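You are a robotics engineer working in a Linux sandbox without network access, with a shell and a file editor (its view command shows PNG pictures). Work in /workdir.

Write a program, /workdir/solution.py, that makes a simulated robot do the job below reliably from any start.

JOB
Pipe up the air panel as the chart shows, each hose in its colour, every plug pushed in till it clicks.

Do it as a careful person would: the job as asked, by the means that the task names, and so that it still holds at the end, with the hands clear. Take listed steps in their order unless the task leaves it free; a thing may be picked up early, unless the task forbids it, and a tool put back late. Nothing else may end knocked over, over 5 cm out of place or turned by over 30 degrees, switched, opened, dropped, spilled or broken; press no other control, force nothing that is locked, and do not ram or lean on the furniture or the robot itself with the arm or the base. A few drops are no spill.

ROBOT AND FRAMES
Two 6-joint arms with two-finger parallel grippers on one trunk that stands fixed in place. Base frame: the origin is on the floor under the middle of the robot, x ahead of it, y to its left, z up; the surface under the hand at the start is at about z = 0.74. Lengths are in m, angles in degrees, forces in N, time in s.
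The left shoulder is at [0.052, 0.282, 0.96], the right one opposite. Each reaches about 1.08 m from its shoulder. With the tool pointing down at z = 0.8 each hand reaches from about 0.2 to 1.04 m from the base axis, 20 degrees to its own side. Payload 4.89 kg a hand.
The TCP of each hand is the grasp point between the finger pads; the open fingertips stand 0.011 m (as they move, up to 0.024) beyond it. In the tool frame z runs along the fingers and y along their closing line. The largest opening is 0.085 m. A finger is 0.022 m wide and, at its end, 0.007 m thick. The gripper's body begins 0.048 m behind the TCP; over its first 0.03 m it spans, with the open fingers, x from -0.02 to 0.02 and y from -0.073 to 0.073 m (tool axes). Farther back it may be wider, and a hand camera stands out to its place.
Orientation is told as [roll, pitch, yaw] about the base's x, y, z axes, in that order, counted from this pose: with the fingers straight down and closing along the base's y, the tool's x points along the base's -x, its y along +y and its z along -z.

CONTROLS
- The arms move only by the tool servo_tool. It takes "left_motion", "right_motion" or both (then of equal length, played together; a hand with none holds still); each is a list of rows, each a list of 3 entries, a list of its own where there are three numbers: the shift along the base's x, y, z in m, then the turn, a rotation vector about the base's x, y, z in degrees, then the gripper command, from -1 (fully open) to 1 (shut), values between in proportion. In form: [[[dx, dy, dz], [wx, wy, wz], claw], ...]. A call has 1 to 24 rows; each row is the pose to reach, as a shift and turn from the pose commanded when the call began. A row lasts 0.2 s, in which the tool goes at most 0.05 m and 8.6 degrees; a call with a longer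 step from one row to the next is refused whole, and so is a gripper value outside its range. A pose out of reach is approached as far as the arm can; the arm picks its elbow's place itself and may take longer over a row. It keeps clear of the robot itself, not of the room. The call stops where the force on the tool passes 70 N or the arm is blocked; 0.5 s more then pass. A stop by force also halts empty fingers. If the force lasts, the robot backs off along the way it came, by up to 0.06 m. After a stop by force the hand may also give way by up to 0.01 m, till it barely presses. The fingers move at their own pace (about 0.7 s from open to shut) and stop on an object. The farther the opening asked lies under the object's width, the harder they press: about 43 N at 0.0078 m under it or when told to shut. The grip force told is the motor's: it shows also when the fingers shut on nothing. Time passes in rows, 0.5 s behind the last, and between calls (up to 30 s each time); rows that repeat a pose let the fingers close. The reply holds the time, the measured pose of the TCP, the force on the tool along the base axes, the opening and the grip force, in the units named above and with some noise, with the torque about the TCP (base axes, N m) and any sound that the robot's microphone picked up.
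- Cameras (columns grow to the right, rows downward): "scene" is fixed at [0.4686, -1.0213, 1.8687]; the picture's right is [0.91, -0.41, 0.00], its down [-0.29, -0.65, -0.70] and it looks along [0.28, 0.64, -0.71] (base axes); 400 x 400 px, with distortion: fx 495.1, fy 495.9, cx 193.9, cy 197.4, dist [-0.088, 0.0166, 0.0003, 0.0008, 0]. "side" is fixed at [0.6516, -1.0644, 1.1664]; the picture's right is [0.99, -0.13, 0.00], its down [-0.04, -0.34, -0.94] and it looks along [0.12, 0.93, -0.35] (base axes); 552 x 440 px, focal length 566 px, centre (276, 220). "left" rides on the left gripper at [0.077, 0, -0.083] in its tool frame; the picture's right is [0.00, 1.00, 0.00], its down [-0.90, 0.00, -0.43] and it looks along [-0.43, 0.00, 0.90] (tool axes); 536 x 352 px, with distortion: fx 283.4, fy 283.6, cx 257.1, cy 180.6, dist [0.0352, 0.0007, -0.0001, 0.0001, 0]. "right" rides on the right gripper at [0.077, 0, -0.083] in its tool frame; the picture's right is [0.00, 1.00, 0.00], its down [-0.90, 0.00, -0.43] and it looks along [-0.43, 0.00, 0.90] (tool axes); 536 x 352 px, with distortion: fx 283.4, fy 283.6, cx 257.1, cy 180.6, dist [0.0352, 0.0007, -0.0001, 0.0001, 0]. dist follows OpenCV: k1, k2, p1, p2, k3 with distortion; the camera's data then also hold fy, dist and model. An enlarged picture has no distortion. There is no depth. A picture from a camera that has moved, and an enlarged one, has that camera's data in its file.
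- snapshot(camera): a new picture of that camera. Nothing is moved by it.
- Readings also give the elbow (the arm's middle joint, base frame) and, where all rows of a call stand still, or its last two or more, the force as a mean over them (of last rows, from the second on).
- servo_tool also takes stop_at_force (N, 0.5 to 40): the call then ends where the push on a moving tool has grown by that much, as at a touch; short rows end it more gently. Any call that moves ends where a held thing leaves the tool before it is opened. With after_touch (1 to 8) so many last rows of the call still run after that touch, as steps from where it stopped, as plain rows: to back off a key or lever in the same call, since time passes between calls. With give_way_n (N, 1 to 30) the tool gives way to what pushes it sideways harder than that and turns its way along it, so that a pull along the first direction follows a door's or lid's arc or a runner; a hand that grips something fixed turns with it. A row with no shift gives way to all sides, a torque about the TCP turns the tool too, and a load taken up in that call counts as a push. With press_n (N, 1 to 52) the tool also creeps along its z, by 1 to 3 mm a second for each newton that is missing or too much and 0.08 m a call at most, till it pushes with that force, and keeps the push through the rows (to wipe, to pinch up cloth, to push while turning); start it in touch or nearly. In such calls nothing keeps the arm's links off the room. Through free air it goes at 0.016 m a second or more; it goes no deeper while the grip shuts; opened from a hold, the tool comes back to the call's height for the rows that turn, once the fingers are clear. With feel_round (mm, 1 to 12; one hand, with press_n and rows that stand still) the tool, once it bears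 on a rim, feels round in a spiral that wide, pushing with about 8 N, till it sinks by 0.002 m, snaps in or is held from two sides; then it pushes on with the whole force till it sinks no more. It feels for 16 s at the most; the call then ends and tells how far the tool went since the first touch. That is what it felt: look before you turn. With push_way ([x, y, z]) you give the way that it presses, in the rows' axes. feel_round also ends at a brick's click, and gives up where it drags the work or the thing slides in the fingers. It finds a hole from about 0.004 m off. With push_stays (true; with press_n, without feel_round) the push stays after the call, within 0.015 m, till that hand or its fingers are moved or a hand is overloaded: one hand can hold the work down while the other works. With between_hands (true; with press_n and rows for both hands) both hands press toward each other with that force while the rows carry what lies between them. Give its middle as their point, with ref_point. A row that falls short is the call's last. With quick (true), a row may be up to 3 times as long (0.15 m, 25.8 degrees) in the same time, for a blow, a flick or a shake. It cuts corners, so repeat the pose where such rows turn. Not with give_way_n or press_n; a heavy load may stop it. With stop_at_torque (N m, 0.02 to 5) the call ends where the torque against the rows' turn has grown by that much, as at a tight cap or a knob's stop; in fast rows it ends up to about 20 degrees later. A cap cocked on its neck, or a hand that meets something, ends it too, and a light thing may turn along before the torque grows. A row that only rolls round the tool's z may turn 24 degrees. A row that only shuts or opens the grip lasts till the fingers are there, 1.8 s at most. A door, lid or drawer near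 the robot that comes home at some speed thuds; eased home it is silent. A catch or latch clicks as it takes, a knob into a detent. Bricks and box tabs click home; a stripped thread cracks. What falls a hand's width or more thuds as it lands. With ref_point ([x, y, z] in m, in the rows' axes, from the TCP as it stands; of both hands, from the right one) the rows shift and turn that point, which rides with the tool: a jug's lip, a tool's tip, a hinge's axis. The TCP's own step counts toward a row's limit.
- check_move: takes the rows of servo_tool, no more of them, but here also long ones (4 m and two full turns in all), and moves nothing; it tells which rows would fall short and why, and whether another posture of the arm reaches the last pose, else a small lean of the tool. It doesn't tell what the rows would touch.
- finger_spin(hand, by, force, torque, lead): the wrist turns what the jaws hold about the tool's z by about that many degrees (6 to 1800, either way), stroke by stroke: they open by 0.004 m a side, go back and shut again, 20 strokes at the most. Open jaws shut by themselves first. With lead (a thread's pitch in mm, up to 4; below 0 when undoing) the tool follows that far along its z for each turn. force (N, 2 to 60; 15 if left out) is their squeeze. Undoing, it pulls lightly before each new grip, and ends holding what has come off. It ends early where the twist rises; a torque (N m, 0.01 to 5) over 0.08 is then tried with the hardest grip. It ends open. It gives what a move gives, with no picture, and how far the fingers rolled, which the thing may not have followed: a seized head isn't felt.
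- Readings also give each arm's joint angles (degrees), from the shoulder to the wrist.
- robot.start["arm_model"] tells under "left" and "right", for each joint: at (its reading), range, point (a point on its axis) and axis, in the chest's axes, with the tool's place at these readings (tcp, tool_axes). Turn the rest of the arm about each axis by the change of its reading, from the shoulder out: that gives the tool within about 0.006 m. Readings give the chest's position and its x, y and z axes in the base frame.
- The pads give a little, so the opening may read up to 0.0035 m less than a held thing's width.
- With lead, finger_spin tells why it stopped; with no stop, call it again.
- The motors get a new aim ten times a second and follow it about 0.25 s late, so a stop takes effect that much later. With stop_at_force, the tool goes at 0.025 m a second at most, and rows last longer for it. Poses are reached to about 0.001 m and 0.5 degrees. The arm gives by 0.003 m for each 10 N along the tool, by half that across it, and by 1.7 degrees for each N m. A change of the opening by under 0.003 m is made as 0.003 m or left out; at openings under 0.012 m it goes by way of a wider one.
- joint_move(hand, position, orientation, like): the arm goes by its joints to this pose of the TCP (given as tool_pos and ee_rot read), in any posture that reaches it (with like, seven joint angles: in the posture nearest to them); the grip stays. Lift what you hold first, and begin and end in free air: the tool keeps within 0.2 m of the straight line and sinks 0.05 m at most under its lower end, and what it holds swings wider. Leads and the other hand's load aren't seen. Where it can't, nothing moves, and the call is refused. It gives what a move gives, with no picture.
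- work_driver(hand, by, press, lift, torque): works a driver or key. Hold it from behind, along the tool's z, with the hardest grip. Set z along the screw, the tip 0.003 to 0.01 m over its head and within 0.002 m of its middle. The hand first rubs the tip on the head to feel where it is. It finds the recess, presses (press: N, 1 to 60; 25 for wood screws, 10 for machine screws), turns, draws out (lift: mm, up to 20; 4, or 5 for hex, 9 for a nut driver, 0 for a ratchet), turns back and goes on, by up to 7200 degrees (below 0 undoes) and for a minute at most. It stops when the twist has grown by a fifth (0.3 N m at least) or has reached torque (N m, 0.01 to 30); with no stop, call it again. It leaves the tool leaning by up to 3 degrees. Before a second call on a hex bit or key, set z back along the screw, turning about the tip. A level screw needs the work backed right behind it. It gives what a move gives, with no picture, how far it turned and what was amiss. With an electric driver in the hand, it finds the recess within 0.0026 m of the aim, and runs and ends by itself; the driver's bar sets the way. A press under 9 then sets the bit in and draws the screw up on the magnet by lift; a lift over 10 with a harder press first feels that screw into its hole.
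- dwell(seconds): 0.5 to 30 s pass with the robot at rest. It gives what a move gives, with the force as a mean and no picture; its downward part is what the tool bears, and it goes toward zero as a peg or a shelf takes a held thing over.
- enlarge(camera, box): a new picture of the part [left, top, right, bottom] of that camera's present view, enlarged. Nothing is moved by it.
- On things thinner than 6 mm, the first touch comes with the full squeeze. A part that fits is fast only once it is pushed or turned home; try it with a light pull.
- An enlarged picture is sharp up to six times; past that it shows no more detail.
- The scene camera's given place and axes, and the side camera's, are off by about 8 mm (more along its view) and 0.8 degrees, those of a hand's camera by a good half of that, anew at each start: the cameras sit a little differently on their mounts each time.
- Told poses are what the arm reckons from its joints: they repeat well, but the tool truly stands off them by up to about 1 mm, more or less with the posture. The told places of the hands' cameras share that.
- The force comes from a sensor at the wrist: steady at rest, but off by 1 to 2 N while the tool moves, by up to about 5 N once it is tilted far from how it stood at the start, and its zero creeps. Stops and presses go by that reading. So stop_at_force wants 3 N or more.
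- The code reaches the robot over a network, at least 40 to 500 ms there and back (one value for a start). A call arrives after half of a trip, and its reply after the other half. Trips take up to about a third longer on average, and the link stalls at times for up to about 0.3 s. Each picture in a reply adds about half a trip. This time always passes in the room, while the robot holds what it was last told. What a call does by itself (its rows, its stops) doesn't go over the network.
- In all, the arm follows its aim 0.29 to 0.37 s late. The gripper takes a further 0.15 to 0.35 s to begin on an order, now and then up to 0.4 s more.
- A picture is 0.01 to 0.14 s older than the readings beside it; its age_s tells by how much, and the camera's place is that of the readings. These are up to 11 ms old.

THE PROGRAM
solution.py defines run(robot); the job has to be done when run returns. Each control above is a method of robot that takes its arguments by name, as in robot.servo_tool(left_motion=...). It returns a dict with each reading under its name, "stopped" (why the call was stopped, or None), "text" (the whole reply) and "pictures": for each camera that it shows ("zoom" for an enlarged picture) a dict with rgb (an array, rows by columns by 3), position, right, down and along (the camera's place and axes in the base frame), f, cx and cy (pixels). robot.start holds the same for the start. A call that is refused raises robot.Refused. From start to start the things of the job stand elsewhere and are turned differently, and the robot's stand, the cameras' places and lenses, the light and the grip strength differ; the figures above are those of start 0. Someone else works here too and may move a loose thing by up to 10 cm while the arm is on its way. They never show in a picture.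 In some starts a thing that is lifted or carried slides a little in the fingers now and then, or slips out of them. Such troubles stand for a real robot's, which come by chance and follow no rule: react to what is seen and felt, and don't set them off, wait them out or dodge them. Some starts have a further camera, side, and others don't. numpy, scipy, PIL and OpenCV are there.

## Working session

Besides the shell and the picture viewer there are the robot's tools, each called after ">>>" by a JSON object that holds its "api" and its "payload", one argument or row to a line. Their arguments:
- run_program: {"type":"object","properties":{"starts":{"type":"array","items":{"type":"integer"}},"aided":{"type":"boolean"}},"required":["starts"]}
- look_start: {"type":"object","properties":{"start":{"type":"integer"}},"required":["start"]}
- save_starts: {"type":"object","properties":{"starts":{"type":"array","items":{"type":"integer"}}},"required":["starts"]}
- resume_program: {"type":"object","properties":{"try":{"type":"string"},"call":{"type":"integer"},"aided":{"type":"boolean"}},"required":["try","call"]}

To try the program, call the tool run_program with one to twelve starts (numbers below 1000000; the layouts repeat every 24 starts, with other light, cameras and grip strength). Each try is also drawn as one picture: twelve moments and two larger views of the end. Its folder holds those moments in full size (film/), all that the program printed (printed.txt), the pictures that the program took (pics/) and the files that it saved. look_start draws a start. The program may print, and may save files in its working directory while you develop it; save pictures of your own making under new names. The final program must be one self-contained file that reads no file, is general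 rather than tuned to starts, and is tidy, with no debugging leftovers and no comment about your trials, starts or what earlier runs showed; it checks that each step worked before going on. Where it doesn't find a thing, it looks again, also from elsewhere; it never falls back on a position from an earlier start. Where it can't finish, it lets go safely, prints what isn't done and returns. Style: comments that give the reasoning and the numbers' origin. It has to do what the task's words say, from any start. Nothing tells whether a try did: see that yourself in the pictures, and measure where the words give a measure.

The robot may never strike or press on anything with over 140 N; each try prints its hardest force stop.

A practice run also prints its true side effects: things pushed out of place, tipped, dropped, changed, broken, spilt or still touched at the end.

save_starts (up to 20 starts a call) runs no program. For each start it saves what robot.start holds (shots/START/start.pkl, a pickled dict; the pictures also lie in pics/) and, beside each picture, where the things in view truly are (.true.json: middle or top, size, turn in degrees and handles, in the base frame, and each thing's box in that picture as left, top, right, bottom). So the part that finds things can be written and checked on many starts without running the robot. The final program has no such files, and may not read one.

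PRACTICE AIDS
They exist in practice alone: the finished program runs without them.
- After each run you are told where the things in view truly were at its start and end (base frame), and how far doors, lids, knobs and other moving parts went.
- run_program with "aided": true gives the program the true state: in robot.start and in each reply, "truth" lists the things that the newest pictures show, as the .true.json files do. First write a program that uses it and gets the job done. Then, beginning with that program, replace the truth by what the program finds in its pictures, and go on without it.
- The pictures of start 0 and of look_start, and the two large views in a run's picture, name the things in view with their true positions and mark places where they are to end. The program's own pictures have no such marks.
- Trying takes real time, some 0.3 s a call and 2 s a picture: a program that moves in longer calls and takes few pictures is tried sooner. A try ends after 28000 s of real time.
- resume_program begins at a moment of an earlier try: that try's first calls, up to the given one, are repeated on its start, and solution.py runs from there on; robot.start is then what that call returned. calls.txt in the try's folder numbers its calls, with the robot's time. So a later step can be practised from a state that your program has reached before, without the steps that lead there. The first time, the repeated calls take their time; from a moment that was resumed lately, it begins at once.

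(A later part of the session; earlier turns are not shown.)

>>> {"api": "run_program", "payload": {
  "starts": [241,244,245,246,247,248,249,254,258,260,261,262]
}}

```text
start 241: the program ran to its end; ended at 741 s after 357 calls; force stops 0; side effects: none; picture: runs/026_start241/film.png
truly, at the start (base frame, m): blue air hose middle [0.899, 0.158, 0.743]; blue plug middle [0.908, -0.009, 0.746], turned -169.0 degrees; blue plug middle [0.891, 0.326, 0.746], turned -168.0 degrees; green air hose middle [0.956, 0.168, 0.743]; green plug middle [0.958, 0.0, 0.746], turned -172.0 degrees; green plug middle [0.955, 0.336, 0.746], turned -173.0 degrees; orange air hose middle [0.978, 0.114, 0.743]; orange plug middle [0.982, -0.054, 0.746], turned -169.0 degrees; orange plug middle [0.975, 0.281, 0.746], turned -170.0 degrees; blue air hose middle [0.921, -0.319, 0.744]; blue plug middle [0.879, -0.156, 0.747], turned -79.0 degrees; blue plug middle [0.948, -0.484, 0.746], turned -173.0 degrees; green air hose middle [0.969, -0.25, 0.743]; green plug middle [0.941, -0.085, 0.746], turned -170.0 degrees; green plug middle [0.995, -0.416, 0.746], turned -170.0 degrees; orange air hose middle [0.885, -0.334, 0.743]
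truly, at the end (base frame, m): blue air hose middle [0.736, 0.044, 0.857]; blue plug middle [0.715, -0.027, 0.8], turned 115.0 degrees; blue plug middle [0.715, 0.057, 0.8], turned -4.0 degrees; green air hose middle [0.773, 0.033, 0.862]; green plug middle [0.82, 0.035, 0.8], turned 45.0 degrees; green plug middle [0.715, 0.1, 0.8], turned -4.0 degrees; orange air hose middle [0.789, 0.147, 0.884]; orange plug middle [0.82, 0.17, 0.8], turned 30.0 degrees; orange plug middle [0.715, 0.143, 0.8], turned 8.0 degrees; blue air hose middle [0.731, -0.148, 0.857]; blue plug middle [0.715, -0.073, 0.8], turned 39.0 degrees; blue plug middle [0.715, -0.157, 0.8], turned -180.0 degrees; green air hose middle [0.785, -0.147, 0.869]; green plug middle [0.82, -0.135, 0.8], turned 150.0 degrees; green plug middle [0.715, -0.2, 0.8], turned -180.0 degrees; orange air hose middle [0.784, -0.221, 0.884]
All plugs clicked and were seen to be home.

start 244: the program ran to its end; ended at 678 s after 358 calls; force stops 0; side effects: none; picture: runs/026_start244/film.png
truly, at the start (base frame, m): blue air hose middle [0.901, 0.007, 0.743]; blue plug middle [0.885, -0.16, 0.746], turned 178.0 degrees; blue plug middle [0.92, 0.174, 0.746], turned 176.0 degrees; green air hose middle [0.886, 0.063, 0.743]; green plug middle [0.867, -0.103, 0.746], turned 171.0 degrees; green plug middle [0.894, 0.231, 0.746], turned -179.0 degrees; orange air hose middle [1.001, 0.065, 0.743]; orange plug middle [0.959, -0.098, 0.746], turned 175.0 degrees; orange plug middle [1.043, 0.228, 0.746], turned 175.0 degrees; blue air hose middle [0.983, -0.341, 0.743]; blue plug middle [0.978, -0.174, 0.746], turned -166.0 degrees; blue plug middle [0.984, -0.508, 0.746], turned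 -161.0 degrees; green air hose middle [1.0, -0.386, 0.744]; green plug middle [0.952, -0.225, 0.747], turned -70.0 degrees; green plug middle [1.013, -0.552, 0.746], turned 177.0 degrees; orange air hose middle [0.945, -0.339, 0.743]
truly, at the end (base frame, m): blue air hose middle [0.685, -0.054, 0.861]; blue plug middle [0.665, -0.127, 0.8], turned 151.0 degrees; blue plug middle [0.665, -0.043, 0.8], turned -1.0 degrees; green air hose middle [0.726, -0.065, 0.864]; green plug middle [0.77, -0.065, 0.8], turned 45.0 degrees; green plug middle [0.665, 0.0, 0.8], turned -1.0 degrees; orange air hose middle [0.739, 0.046, 0.884]; orange plug middle [0.77, 0.07, 0.8], turned 31.0 degrees; orange plug middle [0.665, 0.043, 0.8], turned 3.0 degrees; blue air hose middle [0.685, -0.248, 0.852]; blue plug middle [0.665, -0.173, 0.8], turned 37.0 degrees; blue plug middle [0.665, -0.257, 0.8], turned -180.0 degrees; green air hose middle [0.73, -0.252, 0.883]; green plug middle [0.77, -0.235, 0.8], turned 150.0 degrees; green plug middle [0.665, -0.3, 0.8], turned 179.0 degrees; orange air hose middle [0.734, -0.318, 0.884]
orange hose B-IN: the fingers shut to 0 mm, which is no plug
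All plugs clicked and were seen to be home.

start 245: the program ran to its end; ended at 888 s after 388 calls; force stops 0; side effects: none; picture: runs/026_start245/film.png
truly, at the start (base frame, m): blue air hose middle [0.892, 0.187, 0.743]; blue plug middle [0.895, 0.019, 0.746], turned -171.0 degrees; blue plug middle [0.889, 0.355, 0.746], turned -170.0 degrees; green air hose middle [0.926, 0.294, 0.743]; green plug middle [0.943, 0.127, 0.746], turned -167.0 degrees; green plug middle [0.909, 0.461, 0.746], turned -168.0 degrees; orange air hose middle [0.979, 0.242, 0.743]; orange plug middle [0.966, 0.074, 0.746], turned -175.0 degrees; orange plug middle [0.991, 0.409, 0.746], turned -175.0 degrees; blue air hose middle [1.001, -0.167, 0.745]; blue plug middle [0.982, -0.001, 0.746], turned -174.0 degrees; blue plug middle [1.039, -0.33, 0.746], turned 12.0 degrees; green air hose middle [1.006, -0.256, 0.745]; green plug middle [0.953, -0.1, 0.747], turned -60.0 degrees; green plug middle [1.031, -0.421, 0.746], turned -168.0 degrees; orange air hose middle [0.901, -0.295, 0.743]
truly, at the end (base frame, m): blue air hose middle [0.738, 0.093, 0.856]; blue plug middle [0.715, 0.023, 0.8], turned 120.0 degrees; blue plug middle [0.715, 0.107, 0.8], turned -3.0 degrees; green air hose middle [0.772, 0.095, 0.834]; green plug middle [0.82, 0.085, 0.8], turned 30.0 degrees; green plug middle [0.715, 0.15, 0.8], turned -1.0 degrees; orange air hose middle [0.789, 0.199, 0.885]; orange plug middle [0.82, 0.22, 0.8], turned 30.0 degrees; orange plug middle [0.715, 0.193, 0.8], turned 2.0 degrees; blue air hose middle [0.736, -0.093, 0.858]; blue plug middle [0.715, -0.107, 0.8], turned -54.0 degrees; blue plug middle [0.715, -0.023, 0.8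], turned -82.0 degrees; green air hose middle [0.782, -0.11, 0.869]; green plug middle [0.82, -0.085, 0.8], turned -28.0 degrees; green plug middle [0.715, -0.15, 0.8], turned 0.0 degrees; orange air hose middle [0.782, -0.167, 0.883]
All plugs clicked and were seen to be home.

start 246: the program ran to its end; ended at 791 s after 372 calls; force stops 0; side effects: none; picture: runs/026_start246/film.png
truly, at the start (base frame, m): blue air hose middle [0.902, 0.108, 0.743]; blue plug middle [0.912, -0.06, 0.746], turned -168.0 degrees; blue plug middle [0.892, 0.276, 0.746], turned -168.0 degrees; green air hose middle [0.937, 0.098, 0.743]; green plug middle [0.944, -0.07, 0.746], turned -170.0 degrees; green plug middle [0.929, 0.266, 0.746], turned -171.0 degrees; orange air hose middle [0.958, 0.213, 0.743]; orange plug middle [0.983, 0.047, 0.746], turned -162.0 degrees; orange plug middle [0.933, 0.379, 0.746], turned -162.0 degrees; blue air hose middle [0.934, -0.393, 0.743]; blue plug middle [0.93, -0.226, 0.746], turned -170.0 degrees; blue plug middle [0.938, -0.561, 0.746], turned -169.0 degrees; green air hose middle [1.03, -0.301, 0.743]; green plug middle [1.007, -0.134, 0.746], turned -175.0 degrees; green plug middle [1.054, -0.467, 0.746], turned -176.0 degrees; orange air hose middle [0.892, -0.312, 0.743]
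truly, at the end (base frame, m): blue air hose middle [0.737, -0.005, 0.857]; blue plug middle [0.715, -0.077, 0.8], turned 133.0 degrees; blue plug middle [0.715, 0.007, 0.8], turned -1.0 degrees; green air hose middle [0.763, 0.044, 0.814]; green plug middle [0.715, 0.05, 0.8], turned -178.0 degrees; green plug middle [0.82, -0.015, 0.8], turned 135.0 degrees; orange air hose middle [0.788, 0.097, 0.884]; orange plug middle [0.82, 0.12, 0.8], turned 32.0 degrees; orange plug middle [0.715, 0.093, 0.8], turned 2.0 degrees; blue air hose middle [0.732, -0.2, 0.859]; blue plug middle [0.715, -0.123, 0.8], turned 13.0 degrees; blue plug middle [0.715, -0.207, 0.8], turned -180.0 degrees; green air hose middle [0.779, -0.187, 0.867]; green plug middle [0.715, -0.25, 0.8], turned 0.0 degrees; green plug middle [0.82, -0.185, 0.8], turned -30.0 degrees; orange air hose middle [0.785, -0.27, 0.883]
All plugs clicked and were seen to be home.

start 247: the program ran to its end; ended at 874 s after 435 calls; force stops 0; side effects: none; picture: runs/026_start247/film.png
truly, at the start (base frame, m): blue air hose middle [0.975, 0.181, 0.743]; blue plug middle [0.952, 0.018, 0.746], turned -168.0 degrees; blue plug middle [1.042, 0.334, 0.746], turned 156.0 degrees; green air hose middle [0.969, 0.264, 0.744]; green plug middle [1.007, 0.101, 0.746], turned -150.0 degrees; green plug middle [0.933, 0.427, 0.746], turned -167.0 degrees; orange air hose middle [1.048, 0.197, 0.743]; orange plug middle [1.013, 0.033, 0.746], turned 165.0 degrees; orange plug middle [1.083, 0.361, 0.746], turned 165.0 degrees; blue air hose middle [0.92, -0.302, 0.743]; blue plug middle [0.927, -0.134, 0.746], turned -174.0 degrees; blue plug middle [0.912, -0.47, 0.746], turned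 -174.0 degrees; green air hose middle [1.033, -0.187, 0.743]; green plug middle [1.002, -0.022, 0.746], turned -157.0 degrees; green plug middle [1.064, -0.352, 0.746], turned -159.0 degrees; orange air hose middle [0.906, -0.218, 0.743]
truly, at the end (base frame, m): blue air hose middle [0.74, 0.09, 0.856]; blue plug middle [0.715, 0.107, 0.8], turned 151.0 degrees; blue plug middle [0.715, 0.023, 0.8], turned -61.0 degrees; green air hose middle [0.781, 0.089, 0.858]; green plug middle [0.82, 0.085, 0.8], turned 62.0 degrees; green plug middle [0.715, 0.15, 0.8], turned -2.0 degrees; orange air hose middle [0.783, 0.173, 0.872]; orange plug middle [0.715, 0.193, 0.8], turned 147.0 degrees; orange plug middle [0.82, 0.22, 0.8], turned -150.0 degrees; blue air hose middle [0.74, -0.09, 0.853]; blue plug middle [0.715, -0.023, 0.8], turned 27.0 degrees; blue plug middle [0.715, -0.107, 0.8], turned -150.0 degrees; green air hose middle [0.785, -0.103, 0.868]; green plug middle [0.715, -0.15, 0.8], turned 30.0 degrees; green plug middle [0.82, -0.085, 0.8], turned -59.0 degrees; orange air hose middle [0.777, -0.157, 0.879]
green hose A-OUT: the plug is not where it was seen
green hose A-OUT: the plug is not where it was seen
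green hose A-OUT: the plug is not where it was seen
All plugs clicked and were seen to be home.

start 248: the program ran to its end; ended at 787 s after 378 calls; force stops 0; side effects: none; picture: runs/026_start248/film.png
truly, at the start (base frame, m): blue air hose middle [0.901, 0.093, 0.743]; blue plug middle [0.899, -0.074, 0.746], turned -173.0 degrees; blue plug middle [0.903, 0.261, 0.746], turned -172.0 degrees; green air hose middle [0.932, 0.159, 0.743]; green plug middle [0.955, -0.007, 0.746], turned -165.0 degrees; green plug middle [0.91, 0.326, 0.746], turned -166.0 degrees; orange air hose middle [0.991, 0.099, 0.743]; orange plug middle [0.989, -0.069, 0.746], turned -171.0 degrees; orange plug middle [0.994, 0.267, 0.746], turned -172.0 degrees; blue air hose middle [0.948, -0.336, 0.743]; blue plug middle [0.948, -0.168, 0.746], turned 45.0 degrees; blue plug middle [0.948, -0.504, 0.746], turned -169.0 degrees; green air hose middle [1.032, -0.305, 0.743]; green plug middle [1.007, -0.139, 0.746], turned -160.0 degrees; green plug middle [1.057, -0.471, 0.746], turned -161.0 degrees; orange air hose middle [0.933, -0.282, 0.743]
truly, at the end (base frame, m): blue air hose middle [0.736, -0.006, 0.855]; blue plug middle [0.715, 0.007, 0.8], turned -150.0 degrees; blue plug middle [0.715, -0.077, 0.8], turned -59.0 degrees; green air hose middle [0.774, -0.003, 0.882]; green plug middle [0.82, -0.015, 0.8], turned 33.0 degrees; green plug middle [0.715, 0.05, 0.8], turned -2.0 degrees; orange air hose middle [0.782, 0.077, 0.877]; orange plug middle [0.82, 0.12, 0.8], turned 29.0 degrees; orange plug middle [0.715, 0.093, 0.8], turned -29.0 degrees; blue air hose middle [0.737, -0.195, 0.857]; blue plug middle [0.715, -0.123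, 0.8], turned 10.0 degrees; blue plug middle [0.715, -0.207, 0.8], turned -159.0 degrees; green air hose middle [0.784, -0.196, 0.863]; green plug middle [0.715, -0.25, 0.8], turned 29.0 degrees; green plug middle [0.82, -0.185, 0.8], turned -58.0 degrees; orange air hose middle [0.784, -0.267, 0.883]
All plugs clicked and were seen to be home.

start 249: the program ran to its end; ended at 969 s after 434 calls; force stops 0; side effects: none; picture: runs/026_start249/film.png
truly, at the start (base frame, m): blue air hose middle [1.008, 0.012, 0.743]; blue plug middle [1.0, -0.156, 0.746], turned 172.0 degrees; blue plug middle [1.014, 0.18, 0.746], turned 174.0 degrees; green air hose middle [0.918, 0.04, 0.743]; green plug middle [0.915, -0.124, 0.746], turned 171.0 degrees; green plug middle [0.874, 0.201, 0.746], turned -153.0 degrees; orange air hose middle [1.033, 0.084, 0.744]; orange plug middle [1.038, -0.084, 0.746], turned 6.0 degrees; orange plug middle [1.05, 0.251, 0.746], turned 174.0 degrees; blue air hose middle [1.054, -0.329, 0.743]; blue plug middle [1.06, -0.161, 0.746], turned -173.0 degrees; blue plug middle [1.047, -0.497, 0.746], turned -173.0 degrees; green air hose middle [0.967, -0.403, 0.743]; green plug middle [0.967, -0.235, 0.746], turned -168.0 degrees; green plug middle [0.967, -0.571, 0.746], turned -170.0 degrees; orange air hose middle [0.891, -0.358, 0.743]
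truly, at the end (base frame, m): blue air hose middle [0.74, -0.057, 0.86]; blue plug middle [0.715, -0.127, 0.8], turned 151.0 degrees; blue plug middle [0.715, -0.043, 0.8], turned 0.0 degrees; green air hose middle [0.761, -0.072, 0.858]; green plug middle [0.715, 0.0, 0.8], turned 150.0 degrees; green plug middle [0.82, -0.065, 0.8], turned -165.0 degrees; orange air hose middle [0.787, 0.043, 0.885]; orange plug middle [0.82, 0.07, 0.8], turned 90.0 degrees; orange plug middle [0.715, 0.043, 0.8], turned -59.0 degrees; blue air hose middle [0.735, -0.246, 0.86]; blue plug middle [0.715, -0.257, 0.8], turned 30.0 degrees; blue plug middle [0.715, -0.173, 0.8], turned -172.0 degrees; green air hose middle [0.783, -0.24, 0.867]; green plug middle [0.715, -0.3, 0.8], turned -1.0 degrees; green plug middle [0.82, -0.235, 0.8], turned -29.0 degrees; orange air hose middle [0.786, -0.323, 0.884]
green hose A-OUT: the right arm was stopped: stopped in row 5 (right hand): the held thing left the tool; the commanded pose is now the measured one
orange hose B-IN: the fingers shut to 0 mm, which is no plug
All plugs clicked and were seen to be home.

start 254: the program ran to its end; ended at 820 s after 382 calls; force stops 0; side effects: none; picture: runs/026_start254/film.png
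truly, at the start (base frame, m): blue air hose middle [0.952, 0.173, 0.744]; blue plug middle [0.997, 0.013, 0.746], turned -171.0 degrees; blue plug middle [0.912, 0.335, 0.746], turned -153.0 degrees; green air hose middle [0.932, 0.164, 0.743]; green plug middle [0.887, 0.002, 0.747], turned 74.0 degrees; green plug middle [0.97, 0.327, 0.746], turned 168.0 degrees; orange air hose middle [1.011, 0.266, 0.743]; orange plug middle [0.993, 0.099, 0.746], turned -176.0 degrees; orange plug middle [1.029, 0.433, 0.746], turned -177.0 degrees; blue air hose middle [0.952, -0.276, 0.743]; blue plug middle [0.946, -0.108, 0.746], turned -169.0 degrees; blue plug middle [0.958, -0.444, 0.746], turned -169.0 degrees; green air hose middle [1.023, -0.216, 0.743]; green plug middle [1.013, -0.049, 0.746], turned -165.0 degrees; green plug middle [1.034, -0.384, 0.746], turned -166.0 degrees; orange air hose middle [0.917, -0.112, 0.744]
truly, at the end (base frame, m): blue air hose middle [0.732, 0.096, 0.858]; blue plug middle [0.715, 0.023, 0.8], turned 119.0 degrees; blue plug middle [0.715, 0.107, 0.8], turned -1.0 degrees; green air hose middle [0.783, 0.09, 0.868]; green plug middle [0.82, 0.085, 0.8], turned 60.0 degrees; green plug middle [0.715, 0.15, 0.8], turned 0.0 degrees; orange air hose middle [0.789, 0.197, 0.884]; orange plug middle [0.82, 0.22, 0.8], turned 30.0 degrees; orange plug middle [0.715, 0.193, 0.8], turned 2.0 degrees; blue air hose middle [0.734, -0.1, 0.857]; blue plug middle [0.715, -0.023, 0.8], turned 11.0 degrees; blue plug middle [0.715, -0.107, 0.8], turned -179.0 degrees; green air hose middle [0.766, -0.079, 0.86]; green plug middle [0.82, -0.085, 0.8], turned 150.0 degrees; green plug middle [0.715, -0.15, 0.8], turned -150.0 degrees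; orange air hose middle [0.784, -0.171, 0.884]
green hose A-OUT: the fingers shut to 9 mm, which is no plug
All plugs clicked and were seen to be home.

start 258: the program ran to its end; ended at 971 s after 422 calls; force stops 0; side effects: none; picture: runs/026_start258/film.png
truly, at the start (base frame, m): blue air hose middle [0.887, 0.05, 0.743]; blue plug middle [0.906, -0.117, 0.746], turned -161.0 degrees; blue plug middle [0.863, 0.216, 0.746], turned -154.0 degrees; green air hose middle [0.978, -0.031, 0.743]; green plug middle [1.028, -0.191, 0.746], turned -155.0 degrees; green plug middle [0.927, 0.129, 0.746], turned -156.0 degrees; orange air hose middle [0.997, 0.083, 0.743]; orange plug middle [1.025, -0.083, 0.746], turned -161.0 degrees; orange plug middle [0.969, 0.248, 0.746], turned -161.0 degrees; blue air hose middle [0.889, -0.447, 0.743]; blue plug middle [0.947, -0.292, 0.746], turned -179.0 degrees; blue plug middle [0.822, -0.6, 0.746], turned 170.0 degrees; green air hose middle [0.908, -0.388, 0.745]; green plug middle [0.951, -0.225, 0.746], turned 166.0 degrees; green plug middle [0.874, -0.552, 0.746], turned -12.0 degrees; orange air hose middle [0.991, -0.313, 0.743]
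truly, at the end (base frame, m): blue air hose middle [0.733, -0.054, 0.862]; blue plug middle [0.715, -0.127, 0.8], turned 150.0 degrees; blue plug middle [0.715, -0.043, 0.8], turned 3.0 degrees; green air hose middle [0.788, -0.05, 0.872]; green plug middle [0.82, -0.065, 0.8], turned 32.0 degrees; green plug middle [0.715, 0.0, 0.8], turned 8.0 degrees; orange air hose middle [0.789, 0.051, 0.885]; orange plug middle [0.82, 0.07, 0.8], turned 30.0 degrees; orange plug middle [0.715, 0.043, 0.8], turned 11.0 degrees; blue air hose middle [0.739, -0.242, 0.856]; blue plug middle [0.715, -0.173, 0.8], turned 70.0 degrees; blue plug middle [0.715, -0.257, 0.8], turned -166.0 degrees; green air hose middle [0.773, -0.23, 0.86]; green plug middle [0.82, -0.235, 0.8], turned 90.0 degrees; green plug middle [0.715, -0.3, 0.8], turned -116.0 degrees; orange air hose middle [0.785, -0.317, 0.882]
green hose A-OUT: the plug does not show between the fingers
All plugs clicked and were seen to be home.

start 260: the program ran to its end; ended at 696 s after 368 calls; force stops 0; side effects: none; picture: runs/026_start260/film.png
truly, at the start (base frame, m): blue air hose middle [0.911, 0.197, 0.743]; blue plug middle [0.906, 0.029, 0.746], turned -174.0 degrees; blue plug middle [0.917, 0.365, 0.746], turned -173.0 degrees; green air hose middle [0.952, 0.198, 0.743]; green plug middle [0.948, 0.03, 0.746], turned -174.0 degrees; green plug middle [0.955, 0.366, 0.746], turned -175.0 degrees; orange air hose middle [1.015, 0.097, 0.743]; orange plug middle [0.958, -0.061, 0.746], turned 170.0 degrees; orange plug middle [1.073, 0.255, 0.746], turned 169.0 degrees; blue air hose middle [0.883, -0.374, 0.744]; blue plug middle [0.931, -0.213, 0.747], turned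 -108.0 degrees; blue plug middle [0.836, -0.535, 0.746], turned 168.0 degrees; green air hose middle [1.004, -0.291, 0.743]; green plug middle [0.979, -0.125, 0.746], turned -160.0 degrees; green plug middle [1.029, -0.457, 0.746], turned -161.0 degrees; orange air hose middle [0.918, -0.23, 0.743]
truly, at the end (base frame, m): blue air hose middle [0.731, 0.045, 0.86]; blue plug middle [0.715, -0.027, 0.8], turned 122.0 degrees; blue plug middle [0.715, 0.057, 0.8], turned 0.0 degrees; green air hose middle [0.788, 0.052, 0.874]; green plug middle [0.82, 0.035, 0.8], turned 30.0 degrees; green plug middle [0.715, 0.1, 0.8], turned -1.0 degrees; orange air hose middle [0.787, 0.143, 0.883]; orange plug middle [0.82, 0.17, 0.8], turned 29.0 degrees; orange plug middle [0.715, 0.143, 0.8], turned 0.0 degrees; blue air hose middle [0.726, -0.08, 0.822]; blue plug middle [0.715, -0.073, 0.8], turned 12.0 degrees; blue plug middle [0.715, -0.157, 0.8], turned 179.0 degrees; green air hose middle [0.778, -0.15, 0.884]; green plug middle [0.715, -0.2, 0.8], turned 27.0 degrees; green plug middle [0.82, -0.135, 0.8], turned -30.0 degrees; orange air hose middle [0.784, -0.222, 0.885]
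All plugs clicked and were seen to be home.

start 261: the program ran to its end; ended at 861 s after 387 calls; force stops 0; side effects: none; picture: runs/026_start261/film.png
truly, at the start (base frame, m): blue air hose middle [0.911, 0.129, 0.744]; blue plug middle [0.962, -0.03, 0.746], turned -135.0 degrees; blue plug middle [0.89, 0.295, 0.746], turned 174.0 degrees; green air hose middle [0.918, 0.064, 0.743]; green plug middle [0.903, -0.103, 0.746], turned 179.0 degrees; green plug middle [0.933, 0.231, 0.746], turned -178.0 degrees; orange air hose middle [1.029, 0.083, 0.743]; orange plug middle [0.999, -0.083, 0.746], turned 179.0 degrees; orange plug middle [1.059, 0.248, 0.746], turned 179.0 degrees; blue air hose middle [0.935, -0.324, 0.744]; blue plug middle [0.908, -0.159, 0.746], turned -162.0 degrees; blue plug middle [0.962, -0.49, 0.747], turned -80.0 degrees; green air hose middle [0.929, -0.471, 0.743]; green plug middle [0.976, -0.31, 0.746], turned -173.0 degrees; green plug middle [0.882, -0.633, 0.746], turned -179.0 degrees; orange air hose middle [0.883, -0.443, 0.743]
truly, at the end (base frame, m): blue air hose middle [0.731, -0.053, 0.861]; blue plug middle [0.715, -0.127, 0.8], turned 150.0 degrees; blue plug middle [0.715, -0.043, 0.8], turned 0.0 degrees; green air hose middle [0.788, -0.05, 0.873]; green plug middle [0.82, -0.065, 0.8], turned 30.0 degrees; green plug middle [0.715, 0.0, 0.8], turned 1.0 degrees; orange air hose middle [0.787, 0.059, 0.886]; orange plug middle [0.82, 0.07, 0.8], turned 31.0 degrees; orange plug middle [0.715, 0.043, 0.8], turned 30.0 degrees; blue air hose middle [0.742, -0.237, 0.858]; blue plug middle [0.715, -0.257, 0.8], turned 10.0 degrees; blue plug middle [0.715, -0.173, 0.8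], turned -139.0 degrees; green air hose middle [0.782, -0.261, 0.869]; green plug middle [0.82, -0.235, 0.8], turned 151.0 degrees; green plug middle [0.715, -0.3, 0.8], turned -149.0 degrees; orange air hose middle [0.782, -0.313, 0.88]
All plugs clicked and were seen to be home.

start 262: the program ran to its end; ended at 2335 s after 1475 calls; force stops 0; side effects: none; picture: runs/026_start262/film.png
truly, at the start (base frame, m): blue air hose middle [0.905, 0.213, 0.743]; blue plug middle [0.911, 0.045, 0.746], turned -174.0 degrees; blue plug middle [0.899, 0.381, 0.746], turned -172.0 degrees; green air hose middle [0.932, 0.149, 0.743]; green plug middle [0.911, -0.018, 0.746], turned 175.0 degrees; green plug middle [0.954, 0.316, 0.746], turned 176.0 degrees; orange air hose middle [1.021, 0.195, 0.743]; orange plug middle [1.025, 0.027, 0.746], turned -169.0 degrees; orange plug middle [1.016, 0.363, 0.746], turned -169.0 degrees; blue air hose middle [0.894, -0.341, 0.743]; blue plug middle [0.926, -0.177, 0.746], turned 178.0 degrees; blue plug middle [0.862, -0.506, 0.746], turned 178.0 degrees; green air hose middle [1.0, -0.178, 0.743]; green plug middle [0.989, -0.01, 0.746], turned -162.0 degrees; green plug middle [1.011, -0.345, 0.746], turned -160.0 degrees; orange air hose middle [1.023, -0.25, 0.743]
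truly, at the end (base frame, m): blue air hose middle [0.658, 0.098, 0.764]; blue plug middle [0.594, 0.13, 0.628], turned 33.0 degrees; blue plug middle [0.715, 0.057, 0.8], turned -1.0 degrees; green air hose middle [0.772, 0.035, 0.868]; green plug middle [0.82, 0.035, 0.8], turned 31.0 degrees; green plug middle [0.715, 0.1, 0.8], turned -1.0 degrees; orange air hose middle [0.786, 0.134, 0.88]; orange plug middle [0.82, 0.17, 0.8], turned 30.0 degrees; orange plug middle [0.715, 0.143, 0.8], turned -15.0 degrees; blue air hose middle [0.736, -0.148, 0.858]; blue plug middle [0.715, -0.073, 0.8], turned 9.0 degrees; blue plug middle [0.715, -0.157, 0.8], turned -180.0 degrees; green air hose middle [0.769, -0.13, 0.86]; green plug middle [0.82, -0.135, 0.8], turned 137.0 degrees; green plug middle [0.715, -0.2, 0.8], turned 170.0 degrees; orange air hose middle [0.785, -0.223, 0.885]
hose P-AIR: the plug is not where it was seen
blue hose P-AIR: the hose can't be taken anywhere
blue hose P-AIR: the plug is not where it was seen
green hose A-OUT: the fingers shut to 0 mm, which is no plug
blue hose P-AIR: the hose can't be taken anywhere
blue hose P-AIR: the plug is not where it was seen
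blue hose P-AIR: the hose can't be taken anywhere
blue hose P-AIR: the plug is not where it was seen
blue hose P-AIR: the hose can't be taken anywhere
blue hose P-AIR: the plug is not where it was seen
blue hose P-AIR: the hose can't be taken anywhere
blue hose P-AIR: the plug is not where it was seen
blue hose P-AIR: the hose can't be taken anywhere
blue hose P-AIR: the plug is not where it was seen
blue hose P-AIR: the hose can't be taken anywhere
blue hose P-AIR: the plug is not where it was seen
blue hose P-AIR: the hose can't be taken anywhere
blue hose P-AIR: the plug is not where it was seen
blue hose P-AIR: the hose can't be taken anywhere
blue hose P-AIR: the hose can't be taken anywhere
blue hose P-AIR: the plug is not where it was seen
blue hose P-AIR: the hose can't be taken anywhere
blue hose P-AIR: the plug is not where it was seen
blue hose P-AIR: the hose can't be taken anywhere
blue hose P-AIR: the plug is not where it was seen
blue hose P-AIR: the hose can't be taken anywhere
blue hose P-AIR: the plug is not where it was seen
blue hose P-AIR: the hose can't be taken anywhere
blue hose P-AIR: the plug is not where it was seen
blue hose P-AIR: the hose can't be taken anywhere
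blue hose P-AIR: the plug is not where it was seen
blue hose P-AIR: the hose can't be taken anywhere
blue hose P-AIR: the plug is not where it was seen
blue hose P-AIR: the hose can't be taken anywhere
blue hose P-AIR: the hose can't be taken anywhere
blue hose P-AIR: the plug is not where it was seen
blue hose P-AIR: the hose can't be taken anywhere
blue hose P-AIR: the plug is not where it was seen
blue hose P-AIR: the hose can't be taken anywhere
blue hose P-AIR: the plug is not where it was seen
blue hose P-AIR: the hose can't be taken anywhere
blue hose P-AIR: the plug is not where it was seen
blue hose P-AIR: the hose can't be taken anywhere
blue hose P-AIR: the plug is not where it was seen
blue hose P-AIR: the hose can't be taken anywhere
blue hose P-AIR: the plug is not where it was seen
blue hose P-AIR: the hose can't be taken anywhere
blue hose P-AIR: the plug is not where it was seen
blue hose P-AIR: the hose can't be taken anywhere
Not done: pusher AIR
```

```bash
cd /workdir; head -20 runs/026_start262/printed.txt; wc runs/026_start262/calls.txt; head -c 1500 runs/026_start262/calls.txt; ls runs/026_start262/film; cat build.sh; wc -l src/*
```

```text
green hose A-OUT: the plug has slid so that it can't be pushed home
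blue hose P-AIR: the hose can't be taken anywhere
blue hose P-AIR: the plug is not where it was seen
blue hose P-AIR: the hose can't be taken anywhere
blue hose P-AIR: the plug is not where it was seen
blue hose P-AIR: the hose can't be taken anywhere
blue hose P-AIR: the plug is not where it was seen
blue hose P-AIR: the hose can't be taken anywhere
blue hose P-AIR: the plug is not where it was seen
blue hose P-AIR: the hose can't be taken anywhere
blue hose P-AIR: the plug is not where it was seen
blue hose P-AIR: the hose can't be taken anywhere
blue hose P-AIR: the plug is not where it was seen
blue hose P-AIR: the hose can't be taken anywhere
blue hose P-AIR: the plug is not where it was seen
green hose A-OUT: the fingers shut to 0 mm, which is no plug
blue hose P-AIR: the hose can't be taken anywhere
blue hose P-AIR: the plug is not where it was seen
blue hose P-AIR: the hose can't be taken anywhere
blue hose P-AIR: the plug is not where it was seen
 1475  5900 33333 runs/026_start262/calls.txt
1 2.6 s servo_tool
2 4.4 s servo_tool
3 4.6 s snapshot
4 8.2 s servo_tool
5 8.4 s enlarge
6 13.8 s servo_tool
7 14.0 s enlarge
8 17.1 s servo_tool
9 17.4 s enlarge
10 18.9 s servo_tool
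11 19.1 s enlarge
12 22.9 s servo_tool
13 23.1 s snapshot
14 26.3 s servo_tool
15 26.5 s enlarge
16 30.7 s servo_tool
17 30.9 s enlarge
18 32.5 s servo_tool
19 32.7 s enlarge
20 35.4 s servo_tool
21 36.4 s servo_tool
22 38.1 s servo_tool
23 39.5 s servo_tool
24 40.6 s servo_tool
25 40.8 s enlarge
26 46.3 s servo_tool
27 49.8 s servo_tool
28 53.2 s servo_tool
29 58.5 s servo_tool
30 59.5 s servo_tool
31 59.7 s enlarge
32 61.7 s enlarge
33 63.3 s servo_tool
34 64.7 s servo_tool
35 66.1 s servo_tool
36 68.0 s servo_tool
37 69.6 s servo_tool
38 69.8 s enlarge
39 77.6 s servo_tool
40 77.8 s enlarge
41 82.4 s servo_tool
42 82.6 s enlarge
43 84.2 s servo_tool
44 84.4 s enlarge
45 86.9 s servo_tool
46 88.0 s servo_tool
47 89.5 s servo_tool
48 90.9 s servo_tool
49 92.0 s servo_tool
50 92.2 s enlarge
51 98.2 s servo_tool
52 102.2 s servo_tool
53 103.7 s servo_tool
54 103.9 s enlarge
55 106.1 s enlarge
56 107.7 s servo_tool
57 109.1 s servo_tool
58 110.5 s servo_tool
59 112.4 s servo_tool
60 113.8 s servo_tool
61 114.0 s enlarge
62 122.1 s servo_tool
63 122.3 s enlarge
64 125.2 s servo_tool
65 125.4 s enlarge
66 130.7 s servo_tool
67 130.8 s enlarge
68 132.2 s servo_tool
69 132.4 s enlarge
70 134.7 s servo_tool
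71 135.7 s servo_tool
72 137.2 s servo_tool
73 138.8 s servo_tool
74 139.9 s servo_tool
75 140.00_0s.png
01_53s.png
02_122s.png
03_197s.png
04_323s.png
05_522s.png
06_801s.png
07_991s.png
08_1230s.png
09_1514s.png
10_1966s.png
11_2335s.png
#!/bin/sh
# ./build.sh [extra part]  -> solution.py with logging;  ./build.sh final -> stripped
cd /workdir/src
P=$(ls p[0-9].py)
if [ "$1" = final ]; then cat $P | grep -v '#DBG' > ../solution.py; else cat $P dbg.py $1 > ../solution.py; fi
    25 src/dbg.py
    20 src/e.py
    41 src/e1.py
   286 src/p1.py
   590 src/p2.py
   122 src/p3.py
   198 src/p4.py
   836 src/p5.py
    29 src/res.py
  2147 total
```

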